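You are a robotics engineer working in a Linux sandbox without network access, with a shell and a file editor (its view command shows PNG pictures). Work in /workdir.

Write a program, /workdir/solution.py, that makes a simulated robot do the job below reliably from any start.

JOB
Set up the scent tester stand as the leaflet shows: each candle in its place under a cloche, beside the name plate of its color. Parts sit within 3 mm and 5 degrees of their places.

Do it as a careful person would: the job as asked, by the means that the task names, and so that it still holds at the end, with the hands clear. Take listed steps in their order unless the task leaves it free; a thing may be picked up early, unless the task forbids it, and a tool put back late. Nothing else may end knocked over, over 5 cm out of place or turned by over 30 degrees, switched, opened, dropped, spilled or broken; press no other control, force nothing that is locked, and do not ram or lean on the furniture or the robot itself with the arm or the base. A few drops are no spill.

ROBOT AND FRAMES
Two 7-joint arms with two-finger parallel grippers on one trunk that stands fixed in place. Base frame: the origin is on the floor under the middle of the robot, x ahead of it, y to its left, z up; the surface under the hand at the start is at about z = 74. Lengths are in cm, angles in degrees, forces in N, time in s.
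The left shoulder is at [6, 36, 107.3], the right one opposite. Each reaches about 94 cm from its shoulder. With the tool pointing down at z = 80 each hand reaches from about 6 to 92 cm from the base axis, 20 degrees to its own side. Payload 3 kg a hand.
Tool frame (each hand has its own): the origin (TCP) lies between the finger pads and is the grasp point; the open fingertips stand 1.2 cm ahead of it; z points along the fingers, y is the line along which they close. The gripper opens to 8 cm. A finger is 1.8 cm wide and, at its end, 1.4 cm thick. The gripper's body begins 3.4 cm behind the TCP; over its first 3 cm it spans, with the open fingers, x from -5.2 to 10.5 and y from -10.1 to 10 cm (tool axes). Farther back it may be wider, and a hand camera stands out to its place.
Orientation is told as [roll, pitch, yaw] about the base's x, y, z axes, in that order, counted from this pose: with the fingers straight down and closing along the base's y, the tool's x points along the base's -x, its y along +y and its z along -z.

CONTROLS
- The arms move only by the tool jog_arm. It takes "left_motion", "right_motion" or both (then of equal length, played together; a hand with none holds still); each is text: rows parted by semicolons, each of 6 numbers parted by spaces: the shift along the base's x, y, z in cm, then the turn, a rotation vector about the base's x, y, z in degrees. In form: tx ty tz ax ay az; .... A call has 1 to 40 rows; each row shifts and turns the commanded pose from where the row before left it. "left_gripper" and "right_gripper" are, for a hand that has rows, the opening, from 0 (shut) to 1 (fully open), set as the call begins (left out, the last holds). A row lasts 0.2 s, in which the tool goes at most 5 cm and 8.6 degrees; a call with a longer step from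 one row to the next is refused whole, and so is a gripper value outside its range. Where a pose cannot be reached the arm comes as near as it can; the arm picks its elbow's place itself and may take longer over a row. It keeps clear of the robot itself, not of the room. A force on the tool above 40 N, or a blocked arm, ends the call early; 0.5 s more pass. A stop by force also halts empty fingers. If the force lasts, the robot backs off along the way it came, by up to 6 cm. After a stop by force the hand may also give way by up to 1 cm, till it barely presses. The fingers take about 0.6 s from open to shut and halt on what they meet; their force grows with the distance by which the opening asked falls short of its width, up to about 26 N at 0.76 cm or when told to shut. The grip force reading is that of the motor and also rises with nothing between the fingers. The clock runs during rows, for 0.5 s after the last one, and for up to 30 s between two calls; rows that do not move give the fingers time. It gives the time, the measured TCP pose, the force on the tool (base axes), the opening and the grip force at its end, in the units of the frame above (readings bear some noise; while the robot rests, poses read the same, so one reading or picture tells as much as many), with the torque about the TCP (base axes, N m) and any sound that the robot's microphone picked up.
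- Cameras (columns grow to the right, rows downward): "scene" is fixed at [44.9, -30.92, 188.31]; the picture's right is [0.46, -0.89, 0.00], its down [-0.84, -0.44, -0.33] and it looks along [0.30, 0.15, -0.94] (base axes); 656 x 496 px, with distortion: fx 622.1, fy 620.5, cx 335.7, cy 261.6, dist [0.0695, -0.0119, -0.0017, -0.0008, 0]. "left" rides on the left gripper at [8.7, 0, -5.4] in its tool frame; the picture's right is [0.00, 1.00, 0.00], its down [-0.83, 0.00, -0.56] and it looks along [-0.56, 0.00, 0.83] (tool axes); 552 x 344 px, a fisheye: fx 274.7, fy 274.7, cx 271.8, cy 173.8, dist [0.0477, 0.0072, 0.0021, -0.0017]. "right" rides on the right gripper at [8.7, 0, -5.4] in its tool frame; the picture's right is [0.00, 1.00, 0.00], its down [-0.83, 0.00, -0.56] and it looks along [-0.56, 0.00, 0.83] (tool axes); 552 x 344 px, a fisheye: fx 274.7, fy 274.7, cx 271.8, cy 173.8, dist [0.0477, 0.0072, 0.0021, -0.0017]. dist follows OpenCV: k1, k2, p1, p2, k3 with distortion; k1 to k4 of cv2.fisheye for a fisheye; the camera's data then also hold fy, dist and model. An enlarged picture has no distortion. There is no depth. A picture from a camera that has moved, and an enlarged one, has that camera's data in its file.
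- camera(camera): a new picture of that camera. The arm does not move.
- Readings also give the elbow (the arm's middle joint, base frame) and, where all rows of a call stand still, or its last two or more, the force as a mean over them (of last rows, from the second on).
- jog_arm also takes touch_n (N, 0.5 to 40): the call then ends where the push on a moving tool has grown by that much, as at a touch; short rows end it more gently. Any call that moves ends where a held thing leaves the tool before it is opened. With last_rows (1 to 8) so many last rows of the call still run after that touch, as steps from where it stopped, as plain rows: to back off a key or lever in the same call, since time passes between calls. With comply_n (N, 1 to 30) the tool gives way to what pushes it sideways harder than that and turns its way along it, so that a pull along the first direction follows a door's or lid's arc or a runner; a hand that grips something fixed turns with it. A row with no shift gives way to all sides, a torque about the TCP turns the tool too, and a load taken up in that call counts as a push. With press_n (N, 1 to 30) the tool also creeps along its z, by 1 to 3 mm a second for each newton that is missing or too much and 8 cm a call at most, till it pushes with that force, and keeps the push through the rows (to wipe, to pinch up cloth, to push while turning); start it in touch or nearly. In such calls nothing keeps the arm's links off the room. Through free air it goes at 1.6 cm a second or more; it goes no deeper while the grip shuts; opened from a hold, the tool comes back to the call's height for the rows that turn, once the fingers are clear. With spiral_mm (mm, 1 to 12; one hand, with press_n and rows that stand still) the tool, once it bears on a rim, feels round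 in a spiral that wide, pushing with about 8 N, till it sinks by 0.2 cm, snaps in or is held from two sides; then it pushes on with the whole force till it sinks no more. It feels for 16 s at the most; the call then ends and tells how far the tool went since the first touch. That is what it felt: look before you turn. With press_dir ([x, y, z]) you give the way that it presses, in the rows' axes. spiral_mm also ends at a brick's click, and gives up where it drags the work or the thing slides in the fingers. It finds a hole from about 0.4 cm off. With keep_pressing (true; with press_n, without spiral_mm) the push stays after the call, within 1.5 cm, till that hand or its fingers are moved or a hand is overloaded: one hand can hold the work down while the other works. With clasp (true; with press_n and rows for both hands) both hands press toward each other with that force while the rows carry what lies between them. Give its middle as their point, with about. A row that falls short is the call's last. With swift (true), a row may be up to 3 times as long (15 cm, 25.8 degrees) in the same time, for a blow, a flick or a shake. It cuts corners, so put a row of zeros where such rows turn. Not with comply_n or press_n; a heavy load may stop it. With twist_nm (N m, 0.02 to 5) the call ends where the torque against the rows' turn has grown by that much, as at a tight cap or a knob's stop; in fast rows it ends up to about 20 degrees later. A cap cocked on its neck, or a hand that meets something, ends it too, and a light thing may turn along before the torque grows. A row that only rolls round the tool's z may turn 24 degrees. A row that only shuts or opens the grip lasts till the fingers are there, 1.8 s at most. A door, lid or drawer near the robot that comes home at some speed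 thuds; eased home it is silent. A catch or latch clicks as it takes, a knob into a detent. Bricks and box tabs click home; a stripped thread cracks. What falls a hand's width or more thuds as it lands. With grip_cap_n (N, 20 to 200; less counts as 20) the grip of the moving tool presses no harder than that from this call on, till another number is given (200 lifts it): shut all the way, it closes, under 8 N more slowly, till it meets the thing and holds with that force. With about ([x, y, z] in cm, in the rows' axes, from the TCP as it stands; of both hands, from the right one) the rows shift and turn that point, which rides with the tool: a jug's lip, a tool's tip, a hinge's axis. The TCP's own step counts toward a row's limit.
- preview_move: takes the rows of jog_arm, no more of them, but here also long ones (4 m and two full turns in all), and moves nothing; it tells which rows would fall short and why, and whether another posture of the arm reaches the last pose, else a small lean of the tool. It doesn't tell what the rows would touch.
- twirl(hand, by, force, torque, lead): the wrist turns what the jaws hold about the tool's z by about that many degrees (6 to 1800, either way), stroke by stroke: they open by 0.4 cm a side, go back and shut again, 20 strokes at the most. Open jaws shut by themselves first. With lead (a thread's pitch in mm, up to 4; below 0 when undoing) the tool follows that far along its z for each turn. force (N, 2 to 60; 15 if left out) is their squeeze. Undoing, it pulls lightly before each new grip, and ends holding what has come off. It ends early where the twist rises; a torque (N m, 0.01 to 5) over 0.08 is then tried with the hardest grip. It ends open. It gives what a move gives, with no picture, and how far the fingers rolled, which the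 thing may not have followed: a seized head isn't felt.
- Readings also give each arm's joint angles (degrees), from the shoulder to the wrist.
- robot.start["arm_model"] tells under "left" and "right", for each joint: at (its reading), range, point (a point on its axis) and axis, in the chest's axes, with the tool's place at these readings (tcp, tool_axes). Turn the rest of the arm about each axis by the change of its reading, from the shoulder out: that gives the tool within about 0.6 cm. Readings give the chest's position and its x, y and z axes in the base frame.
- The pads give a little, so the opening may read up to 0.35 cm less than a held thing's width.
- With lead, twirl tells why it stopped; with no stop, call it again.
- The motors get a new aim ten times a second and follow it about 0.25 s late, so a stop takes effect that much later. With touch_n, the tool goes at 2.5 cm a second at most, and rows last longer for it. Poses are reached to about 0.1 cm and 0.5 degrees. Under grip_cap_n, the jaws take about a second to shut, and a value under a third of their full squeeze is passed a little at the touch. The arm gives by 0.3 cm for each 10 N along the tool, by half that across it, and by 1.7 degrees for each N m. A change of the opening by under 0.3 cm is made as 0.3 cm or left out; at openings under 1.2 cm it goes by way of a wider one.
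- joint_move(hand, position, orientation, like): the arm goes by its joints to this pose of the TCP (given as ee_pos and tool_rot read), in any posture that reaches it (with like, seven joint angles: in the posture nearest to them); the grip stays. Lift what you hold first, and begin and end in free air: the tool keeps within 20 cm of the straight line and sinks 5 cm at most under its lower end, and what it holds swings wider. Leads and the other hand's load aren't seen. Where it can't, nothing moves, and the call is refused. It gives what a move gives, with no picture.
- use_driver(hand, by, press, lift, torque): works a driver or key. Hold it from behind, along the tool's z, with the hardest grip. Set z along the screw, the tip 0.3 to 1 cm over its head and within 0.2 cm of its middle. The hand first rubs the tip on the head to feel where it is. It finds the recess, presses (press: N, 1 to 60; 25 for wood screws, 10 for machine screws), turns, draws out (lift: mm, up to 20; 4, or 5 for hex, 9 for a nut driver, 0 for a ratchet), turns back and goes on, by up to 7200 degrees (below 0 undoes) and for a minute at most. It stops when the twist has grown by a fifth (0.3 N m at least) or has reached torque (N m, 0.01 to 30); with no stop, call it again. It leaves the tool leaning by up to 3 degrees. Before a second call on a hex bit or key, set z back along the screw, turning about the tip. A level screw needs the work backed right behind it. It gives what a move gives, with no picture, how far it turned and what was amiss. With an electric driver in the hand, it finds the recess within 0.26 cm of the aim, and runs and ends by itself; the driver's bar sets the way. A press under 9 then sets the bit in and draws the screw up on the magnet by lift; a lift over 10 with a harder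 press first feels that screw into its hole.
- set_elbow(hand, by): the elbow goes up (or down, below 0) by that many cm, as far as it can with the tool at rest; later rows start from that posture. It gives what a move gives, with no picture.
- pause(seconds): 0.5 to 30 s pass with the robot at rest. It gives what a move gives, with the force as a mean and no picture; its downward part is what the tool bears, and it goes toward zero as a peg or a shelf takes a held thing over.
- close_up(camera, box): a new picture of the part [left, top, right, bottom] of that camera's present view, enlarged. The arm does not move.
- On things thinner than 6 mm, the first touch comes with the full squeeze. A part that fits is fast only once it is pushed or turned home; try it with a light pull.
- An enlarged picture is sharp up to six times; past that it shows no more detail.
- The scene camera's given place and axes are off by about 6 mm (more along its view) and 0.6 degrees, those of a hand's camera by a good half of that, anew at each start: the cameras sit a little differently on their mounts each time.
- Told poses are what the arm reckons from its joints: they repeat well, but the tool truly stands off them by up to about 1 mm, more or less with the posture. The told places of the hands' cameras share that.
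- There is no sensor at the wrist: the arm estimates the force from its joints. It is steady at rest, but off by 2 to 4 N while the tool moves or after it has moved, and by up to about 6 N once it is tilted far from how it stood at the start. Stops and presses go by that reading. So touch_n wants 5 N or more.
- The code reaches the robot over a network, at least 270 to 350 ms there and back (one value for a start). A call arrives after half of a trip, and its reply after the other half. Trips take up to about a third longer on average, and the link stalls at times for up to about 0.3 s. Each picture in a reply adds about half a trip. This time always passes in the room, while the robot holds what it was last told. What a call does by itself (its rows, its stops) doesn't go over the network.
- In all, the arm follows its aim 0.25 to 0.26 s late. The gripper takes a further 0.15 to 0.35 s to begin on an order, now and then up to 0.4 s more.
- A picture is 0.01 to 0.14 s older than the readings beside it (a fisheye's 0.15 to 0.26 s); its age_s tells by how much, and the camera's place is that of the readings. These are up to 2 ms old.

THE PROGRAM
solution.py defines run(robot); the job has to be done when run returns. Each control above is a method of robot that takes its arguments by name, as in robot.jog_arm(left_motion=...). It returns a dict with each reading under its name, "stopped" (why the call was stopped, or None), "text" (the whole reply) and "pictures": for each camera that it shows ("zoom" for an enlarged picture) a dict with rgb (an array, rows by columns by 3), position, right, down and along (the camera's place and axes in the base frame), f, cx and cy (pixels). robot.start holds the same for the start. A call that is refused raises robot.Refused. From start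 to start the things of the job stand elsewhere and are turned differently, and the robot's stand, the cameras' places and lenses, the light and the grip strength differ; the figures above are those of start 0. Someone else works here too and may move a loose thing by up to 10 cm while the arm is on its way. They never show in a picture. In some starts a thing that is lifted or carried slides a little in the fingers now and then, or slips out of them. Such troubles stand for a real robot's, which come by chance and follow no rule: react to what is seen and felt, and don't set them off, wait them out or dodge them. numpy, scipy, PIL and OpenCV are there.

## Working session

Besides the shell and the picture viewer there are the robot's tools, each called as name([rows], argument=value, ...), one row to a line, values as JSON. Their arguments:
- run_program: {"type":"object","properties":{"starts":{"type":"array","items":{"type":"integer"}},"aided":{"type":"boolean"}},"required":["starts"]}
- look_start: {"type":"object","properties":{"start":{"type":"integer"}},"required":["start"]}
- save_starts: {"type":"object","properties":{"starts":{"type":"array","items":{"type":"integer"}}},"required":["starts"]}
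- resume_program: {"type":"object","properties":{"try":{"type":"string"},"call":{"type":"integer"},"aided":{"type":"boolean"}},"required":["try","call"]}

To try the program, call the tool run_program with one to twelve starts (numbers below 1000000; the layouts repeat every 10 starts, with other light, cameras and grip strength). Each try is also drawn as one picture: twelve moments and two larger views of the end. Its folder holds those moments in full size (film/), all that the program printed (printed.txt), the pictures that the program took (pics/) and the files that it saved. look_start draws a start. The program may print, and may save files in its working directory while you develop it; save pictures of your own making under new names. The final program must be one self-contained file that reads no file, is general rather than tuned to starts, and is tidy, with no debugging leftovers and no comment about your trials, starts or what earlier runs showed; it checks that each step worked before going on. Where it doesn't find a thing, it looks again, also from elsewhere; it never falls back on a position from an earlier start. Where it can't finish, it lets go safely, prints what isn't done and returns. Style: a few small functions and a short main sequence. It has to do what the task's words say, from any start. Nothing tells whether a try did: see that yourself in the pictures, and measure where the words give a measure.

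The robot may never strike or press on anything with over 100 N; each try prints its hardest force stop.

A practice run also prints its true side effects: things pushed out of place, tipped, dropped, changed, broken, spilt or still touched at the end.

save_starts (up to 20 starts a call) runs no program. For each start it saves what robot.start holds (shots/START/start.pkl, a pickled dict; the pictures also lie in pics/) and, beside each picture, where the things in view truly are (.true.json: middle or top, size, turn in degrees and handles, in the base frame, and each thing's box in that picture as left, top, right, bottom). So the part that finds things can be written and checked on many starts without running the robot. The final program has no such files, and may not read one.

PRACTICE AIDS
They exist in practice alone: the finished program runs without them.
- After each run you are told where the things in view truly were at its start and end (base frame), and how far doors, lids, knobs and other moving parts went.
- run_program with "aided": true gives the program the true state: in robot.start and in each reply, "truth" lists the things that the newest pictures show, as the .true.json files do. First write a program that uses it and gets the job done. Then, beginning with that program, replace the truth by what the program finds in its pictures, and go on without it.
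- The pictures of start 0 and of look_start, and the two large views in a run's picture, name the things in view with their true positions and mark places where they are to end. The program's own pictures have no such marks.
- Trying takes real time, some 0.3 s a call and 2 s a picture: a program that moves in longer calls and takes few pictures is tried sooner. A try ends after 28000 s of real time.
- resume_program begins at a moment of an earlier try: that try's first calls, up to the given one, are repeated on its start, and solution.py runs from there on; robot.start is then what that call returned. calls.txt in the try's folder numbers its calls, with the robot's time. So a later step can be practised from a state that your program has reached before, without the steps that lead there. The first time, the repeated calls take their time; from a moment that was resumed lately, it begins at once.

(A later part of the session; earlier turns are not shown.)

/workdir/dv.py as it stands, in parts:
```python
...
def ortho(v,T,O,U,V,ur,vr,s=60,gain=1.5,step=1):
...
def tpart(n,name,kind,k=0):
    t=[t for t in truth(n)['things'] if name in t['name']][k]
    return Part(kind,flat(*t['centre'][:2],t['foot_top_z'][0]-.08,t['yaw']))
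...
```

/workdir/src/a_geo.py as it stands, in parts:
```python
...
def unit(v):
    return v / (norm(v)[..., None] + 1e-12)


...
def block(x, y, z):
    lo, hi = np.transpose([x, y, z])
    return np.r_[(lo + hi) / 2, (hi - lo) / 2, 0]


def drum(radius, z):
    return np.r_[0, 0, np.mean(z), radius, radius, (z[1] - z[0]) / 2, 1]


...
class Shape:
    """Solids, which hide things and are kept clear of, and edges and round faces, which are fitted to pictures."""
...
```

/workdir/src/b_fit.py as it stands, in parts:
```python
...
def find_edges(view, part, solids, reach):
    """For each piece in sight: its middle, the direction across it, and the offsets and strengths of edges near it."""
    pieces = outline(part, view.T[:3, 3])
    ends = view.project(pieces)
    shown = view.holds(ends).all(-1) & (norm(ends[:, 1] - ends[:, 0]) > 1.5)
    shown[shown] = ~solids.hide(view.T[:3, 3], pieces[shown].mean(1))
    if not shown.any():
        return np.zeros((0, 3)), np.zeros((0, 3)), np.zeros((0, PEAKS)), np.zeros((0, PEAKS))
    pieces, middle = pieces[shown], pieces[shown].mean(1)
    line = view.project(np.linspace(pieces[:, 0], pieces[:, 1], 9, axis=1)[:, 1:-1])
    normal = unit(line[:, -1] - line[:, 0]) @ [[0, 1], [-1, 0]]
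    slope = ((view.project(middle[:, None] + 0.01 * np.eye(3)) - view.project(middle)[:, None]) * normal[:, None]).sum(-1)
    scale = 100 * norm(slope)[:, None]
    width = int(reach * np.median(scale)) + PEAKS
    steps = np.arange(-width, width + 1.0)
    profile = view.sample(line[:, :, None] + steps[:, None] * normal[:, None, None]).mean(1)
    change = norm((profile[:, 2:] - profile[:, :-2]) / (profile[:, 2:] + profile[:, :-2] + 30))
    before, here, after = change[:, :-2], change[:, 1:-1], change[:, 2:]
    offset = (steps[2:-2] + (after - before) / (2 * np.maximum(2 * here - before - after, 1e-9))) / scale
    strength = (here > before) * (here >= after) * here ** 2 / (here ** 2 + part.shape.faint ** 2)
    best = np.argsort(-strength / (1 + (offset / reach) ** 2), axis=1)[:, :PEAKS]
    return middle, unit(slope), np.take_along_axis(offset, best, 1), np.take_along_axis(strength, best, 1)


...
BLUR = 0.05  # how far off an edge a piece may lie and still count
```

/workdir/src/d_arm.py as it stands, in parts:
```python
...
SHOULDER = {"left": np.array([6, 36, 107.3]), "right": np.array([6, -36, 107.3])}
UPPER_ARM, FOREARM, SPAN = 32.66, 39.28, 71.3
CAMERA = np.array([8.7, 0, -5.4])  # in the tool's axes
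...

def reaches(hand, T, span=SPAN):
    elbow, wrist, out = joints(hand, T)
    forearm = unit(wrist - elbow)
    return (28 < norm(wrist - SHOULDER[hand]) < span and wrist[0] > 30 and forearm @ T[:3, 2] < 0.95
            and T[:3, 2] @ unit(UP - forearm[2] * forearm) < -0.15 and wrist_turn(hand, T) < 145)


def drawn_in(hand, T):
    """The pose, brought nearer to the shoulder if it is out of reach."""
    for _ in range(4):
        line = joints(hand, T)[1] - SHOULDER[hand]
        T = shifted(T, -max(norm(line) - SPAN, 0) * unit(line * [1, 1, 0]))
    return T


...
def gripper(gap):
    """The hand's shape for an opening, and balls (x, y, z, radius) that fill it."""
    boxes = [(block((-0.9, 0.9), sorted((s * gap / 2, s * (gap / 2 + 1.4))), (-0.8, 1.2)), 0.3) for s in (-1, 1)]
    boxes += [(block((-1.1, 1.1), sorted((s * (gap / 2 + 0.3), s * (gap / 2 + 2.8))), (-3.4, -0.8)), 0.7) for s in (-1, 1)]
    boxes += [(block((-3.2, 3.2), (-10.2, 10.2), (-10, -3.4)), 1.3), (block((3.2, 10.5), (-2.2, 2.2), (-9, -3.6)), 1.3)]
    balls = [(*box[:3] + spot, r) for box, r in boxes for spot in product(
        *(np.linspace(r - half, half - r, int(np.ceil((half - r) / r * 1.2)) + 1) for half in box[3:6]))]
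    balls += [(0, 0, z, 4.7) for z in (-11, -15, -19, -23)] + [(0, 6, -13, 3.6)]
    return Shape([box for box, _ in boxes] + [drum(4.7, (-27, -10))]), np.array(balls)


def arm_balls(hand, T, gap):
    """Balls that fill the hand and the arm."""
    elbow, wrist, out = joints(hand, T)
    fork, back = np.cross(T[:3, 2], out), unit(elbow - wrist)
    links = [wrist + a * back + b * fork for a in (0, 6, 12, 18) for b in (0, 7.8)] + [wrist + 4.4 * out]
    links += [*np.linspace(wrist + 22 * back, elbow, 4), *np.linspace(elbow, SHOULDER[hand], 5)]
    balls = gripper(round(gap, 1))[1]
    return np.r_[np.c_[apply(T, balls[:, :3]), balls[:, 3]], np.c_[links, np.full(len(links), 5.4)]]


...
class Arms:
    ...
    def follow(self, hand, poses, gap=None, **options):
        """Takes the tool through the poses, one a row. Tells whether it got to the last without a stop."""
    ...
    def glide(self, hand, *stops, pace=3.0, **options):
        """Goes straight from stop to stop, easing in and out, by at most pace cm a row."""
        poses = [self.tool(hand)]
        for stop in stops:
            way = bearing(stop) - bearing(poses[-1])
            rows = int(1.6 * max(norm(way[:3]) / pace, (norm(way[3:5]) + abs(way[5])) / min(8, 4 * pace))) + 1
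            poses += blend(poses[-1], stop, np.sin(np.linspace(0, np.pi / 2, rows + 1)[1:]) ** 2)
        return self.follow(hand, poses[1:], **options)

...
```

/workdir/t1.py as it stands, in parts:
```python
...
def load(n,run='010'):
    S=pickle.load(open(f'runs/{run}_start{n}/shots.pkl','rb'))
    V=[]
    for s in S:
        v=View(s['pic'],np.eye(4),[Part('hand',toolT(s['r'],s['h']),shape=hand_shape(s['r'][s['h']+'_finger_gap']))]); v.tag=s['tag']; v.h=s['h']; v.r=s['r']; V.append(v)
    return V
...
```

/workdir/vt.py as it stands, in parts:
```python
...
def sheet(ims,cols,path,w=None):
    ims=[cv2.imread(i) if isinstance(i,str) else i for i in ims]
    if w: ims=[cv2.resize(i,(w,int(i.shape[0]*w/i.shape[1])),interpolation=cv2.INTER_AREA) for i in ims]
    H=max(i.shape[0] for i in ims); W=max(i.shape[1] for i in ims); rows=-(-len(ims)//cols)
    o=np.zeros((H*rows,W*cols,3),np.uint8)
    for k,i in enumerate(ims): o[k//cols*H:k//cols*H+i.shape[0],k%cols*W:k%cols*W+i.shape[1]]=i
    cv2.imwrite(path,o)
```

View /workdir/tmp/a.png

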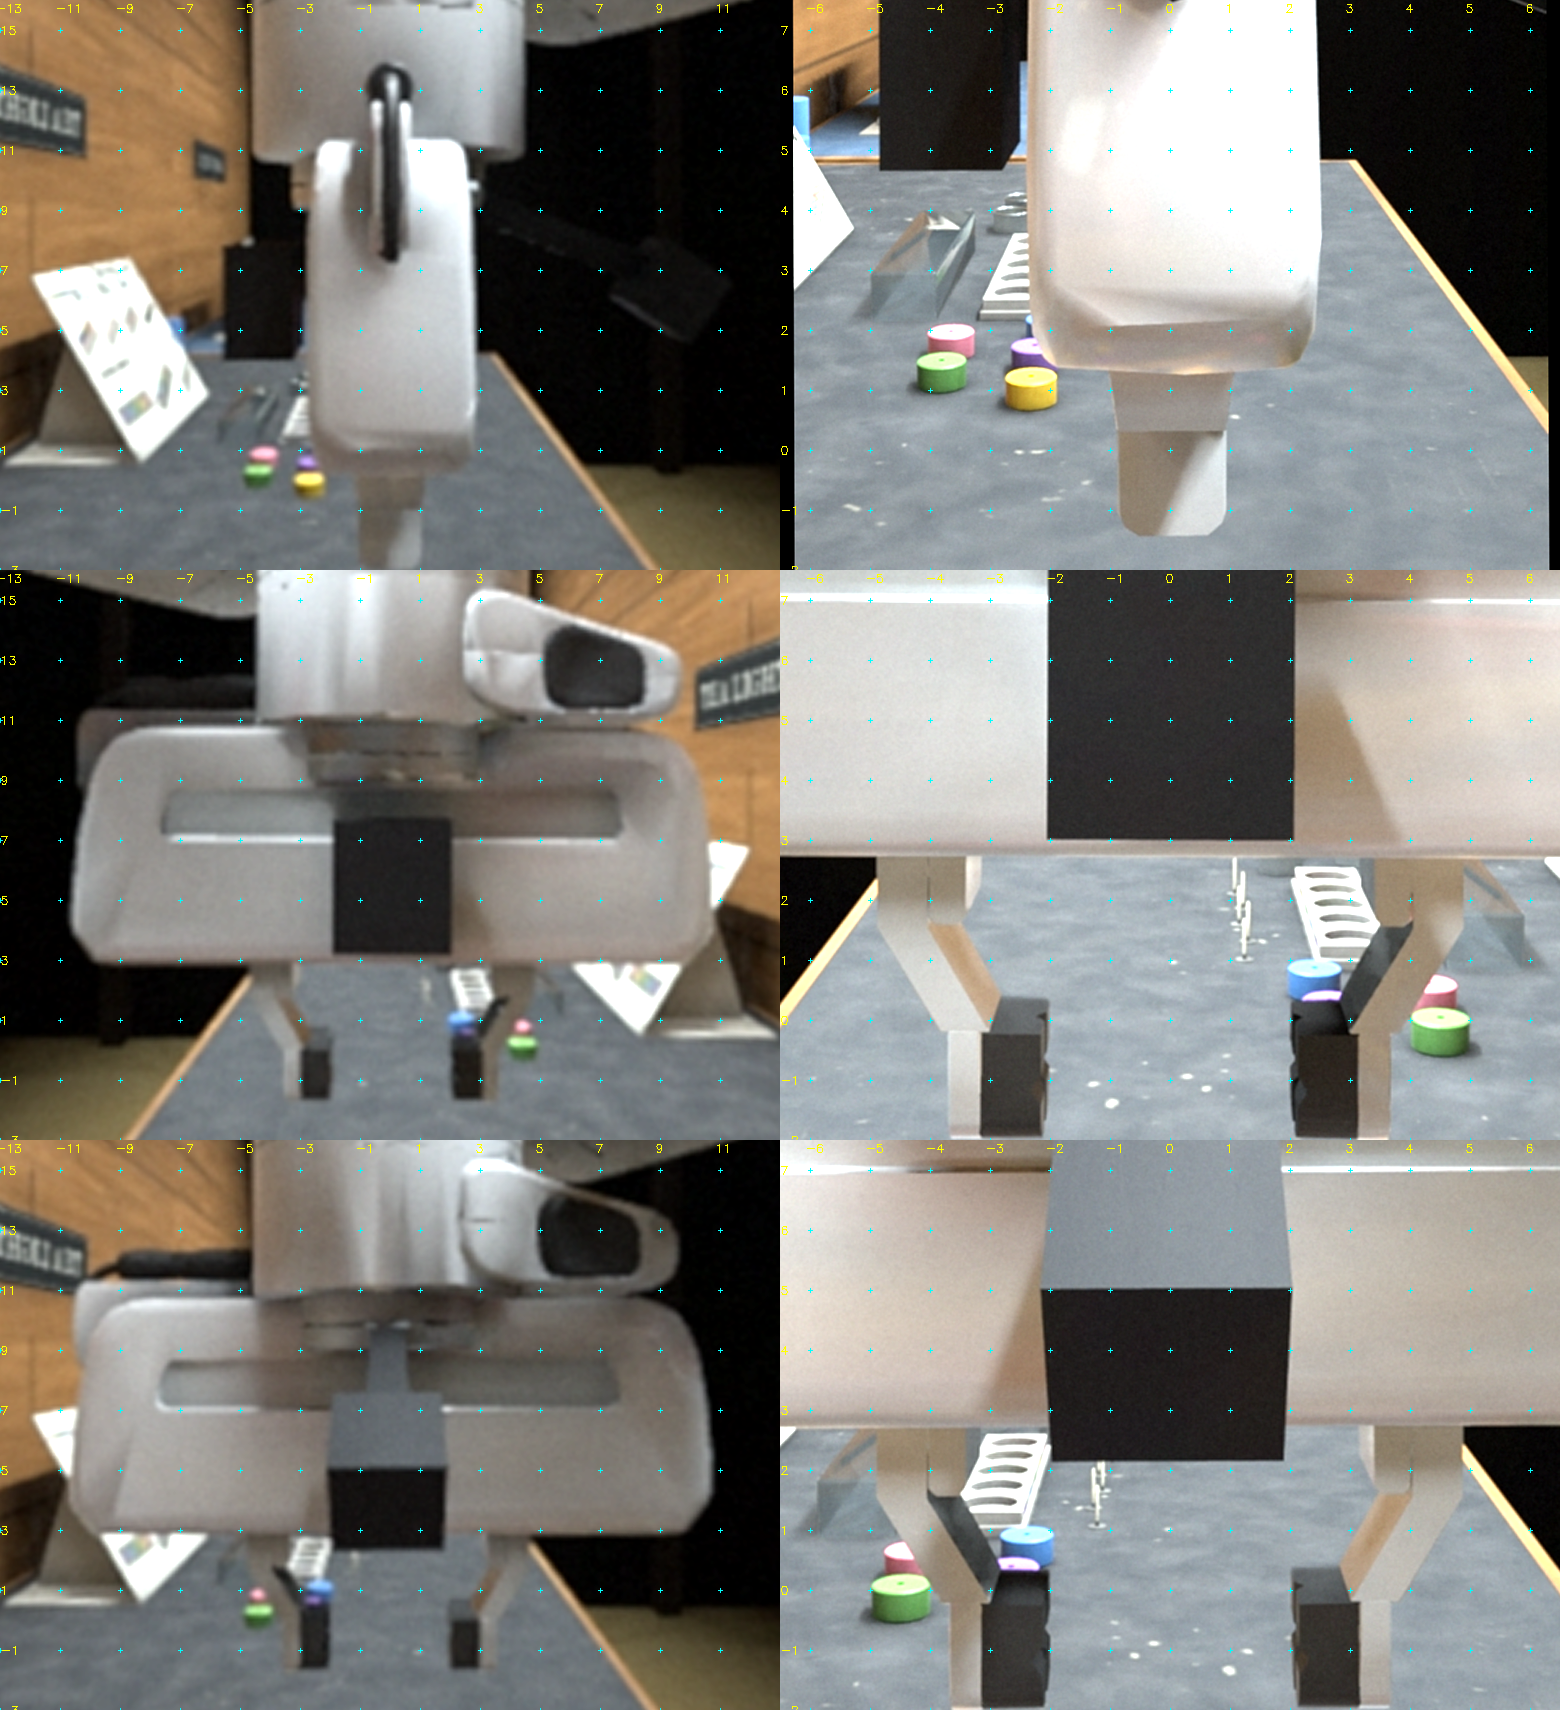

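View /workdir/tmp/b.png

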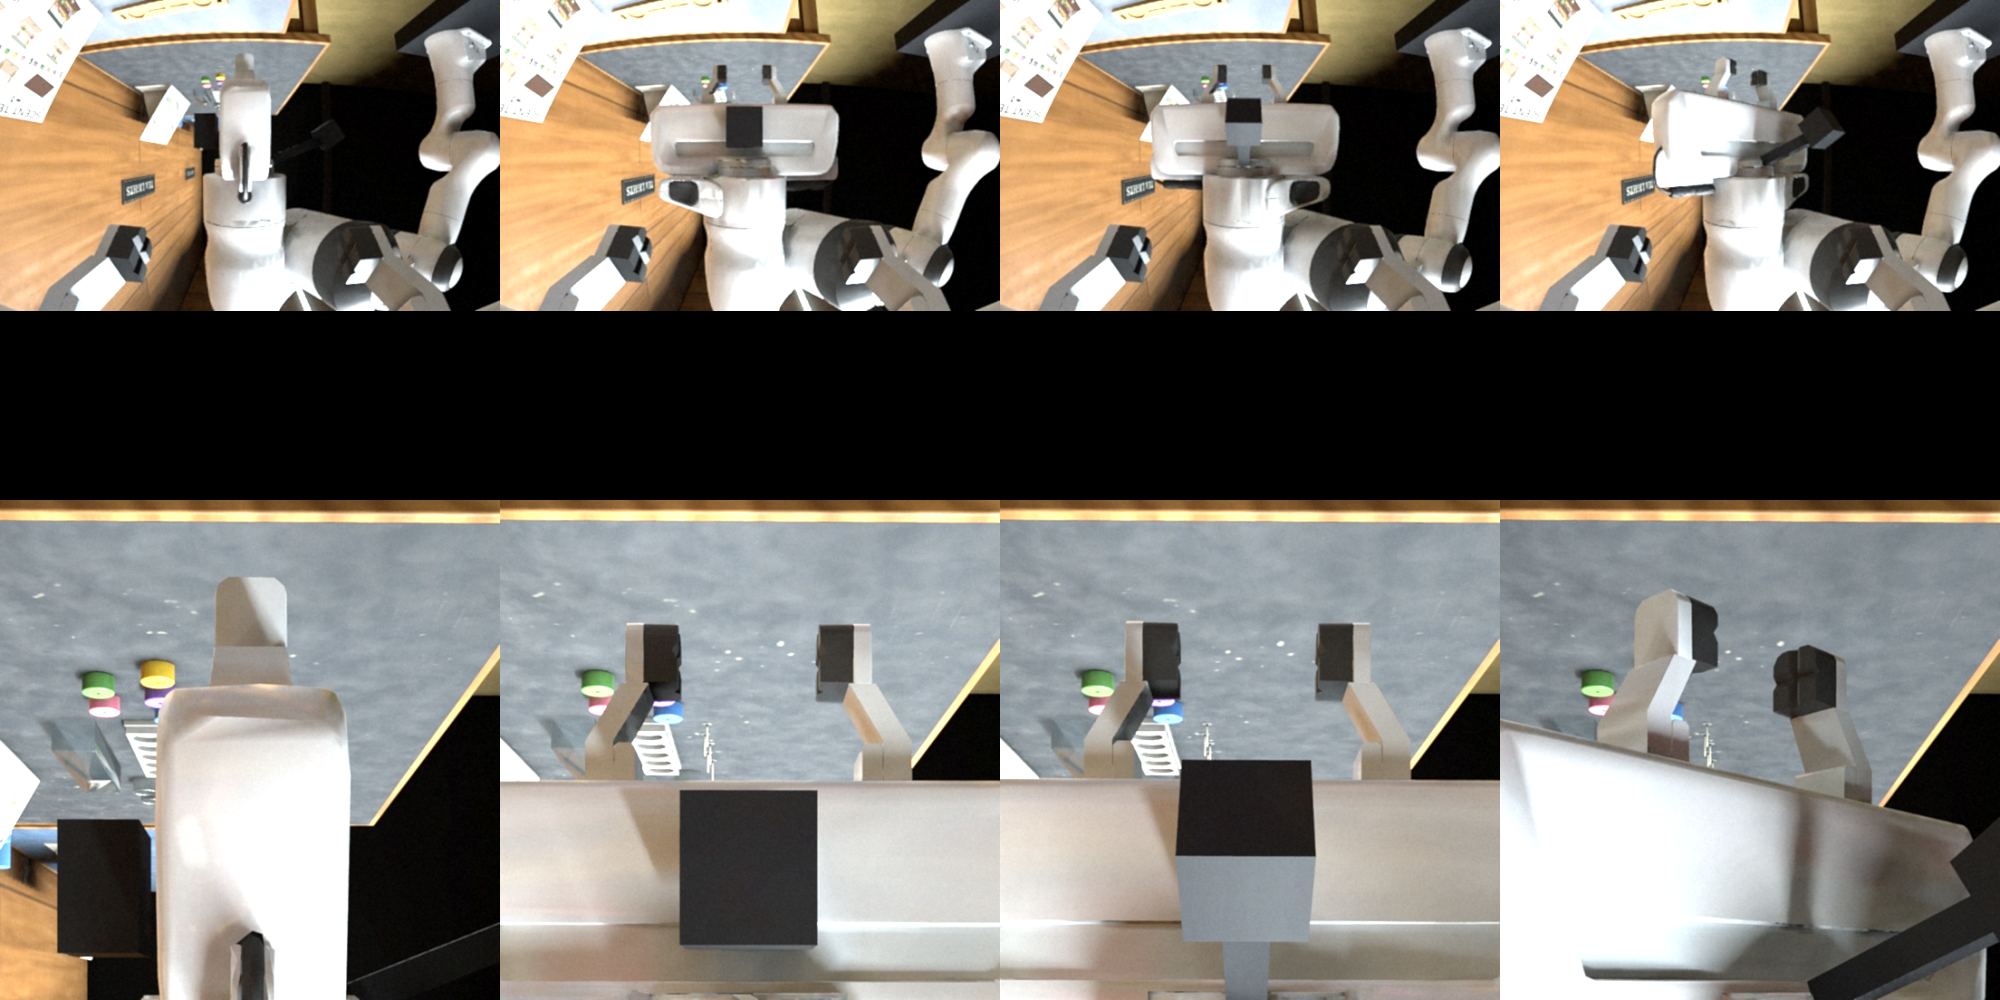

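```bash
cd /workdir; python - <<'EOF'
s=open('src/d_arm.py').read()
a=s.index('    boxes = [(block((-0.9'); b=s.index('def arm_balls')
s=s[:a]+'''    fingers = [block((-0.9, 0.9), sorted(side * (gap / 2 + np.array(y))), z) for side in (-1, 1) for y, z in (
        ((0, 1.45), (-0.7, 1.2)), ((1, 2.1), (-1.6, -0.7)), ((1.2, 2.7), (-3.4, -1.6)))]
    body = [block((-2.3, 2.3), (-10.2, 10.2), (-10.5, -3.4)), block((-5.3, -2.3), (-1.9, 1.9), (-8, -4.1)),
            block((7, 11.3), (-1.5, 1.5), (-8.2, -4.5)), block((2.3, 7), (-1, 1), (-9.5, -7))]
    balls = [(*box[:3] + spot, r) for boxes, r in ((fingers, 0.3), (body, 0.9)) for box in boxes for spot in product(
        *(np.linspace(r - half, half - r, int(np.ceil((half - r) / r)) + 1) for half in box[3:6]))]
    balls += [(0, 0, z, 4.7) for z in (-13, -17, -21)] + [(0, 7, -13, 2.8), (0, -8, -10, 2.2)]
    return Shape(fingers + body + [drum(4.7, (-26, -10.5))]), np.array(balls)


'''+s[b:]
s=s.replace("UPPER_ARM, FOREARM, SPAN = 32.66, 39.28, 71.3","UPPER_ARM, FOREARM, SPAN = 32.66, 39.28, 71.6")
s=s.replace("def reaches(hand, T, span=SPAN):","def reaches(hand, T, spare=0.3):").replace("< span and","< SPAN - spare and")
s=s.replace("        return self.follow(hand, poses[1:], **options)","        return self.follow(hand, [drawn_in(hand, T) for T in poses[1:]], **options)")
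open('src/d_arm.py','w').write(s)
s=open('src/b_fit.py').read()
s=s.replace('''    return middle, unit(slope), np.take_along_axis(offset, best, 1), np.take_along_axis(strength, best, 1)''','''    sharp = BLUR / (0.7 * BLUR + 0.35 / scale)
    return middle, sharp * unit(slope), sharp * np.take_along_axis(offset, best, 1), np.take_along_axis(strength, best, 1)''')
open('src/b_fit.py','w').write(s)
EOF
python - <<'EOF'
from dv import *
print(len(gripper(4.0)[1]))
ims=[]
for n in range(10):
    p=vt.load(glob.glob(f'shots/{n}/pics/*scene.png')[0]); y0=tpart(n,'header','header').T[1,3]
    ims.append(vt.ortho(p,(0,y0,74),(0,-1,0),(1,0,0),(-62,62),(84,116),7,False))
    for x in range(85,116,5): cv2.line(ims[-1],(0,(116-x)*7),(868,(116-x)*7),(255,255,0) if x==95 else (90,90,0),1)
    cv2.line(ims[-1],(434,0),(434,224),(0,255,255),1); cv2.putText(ims[-1],str(n),(5,20),0,.7,(0,0,255),2)
vt.sheet(ims,2,'tmp/a.png')
EOF
```

```text
397
```

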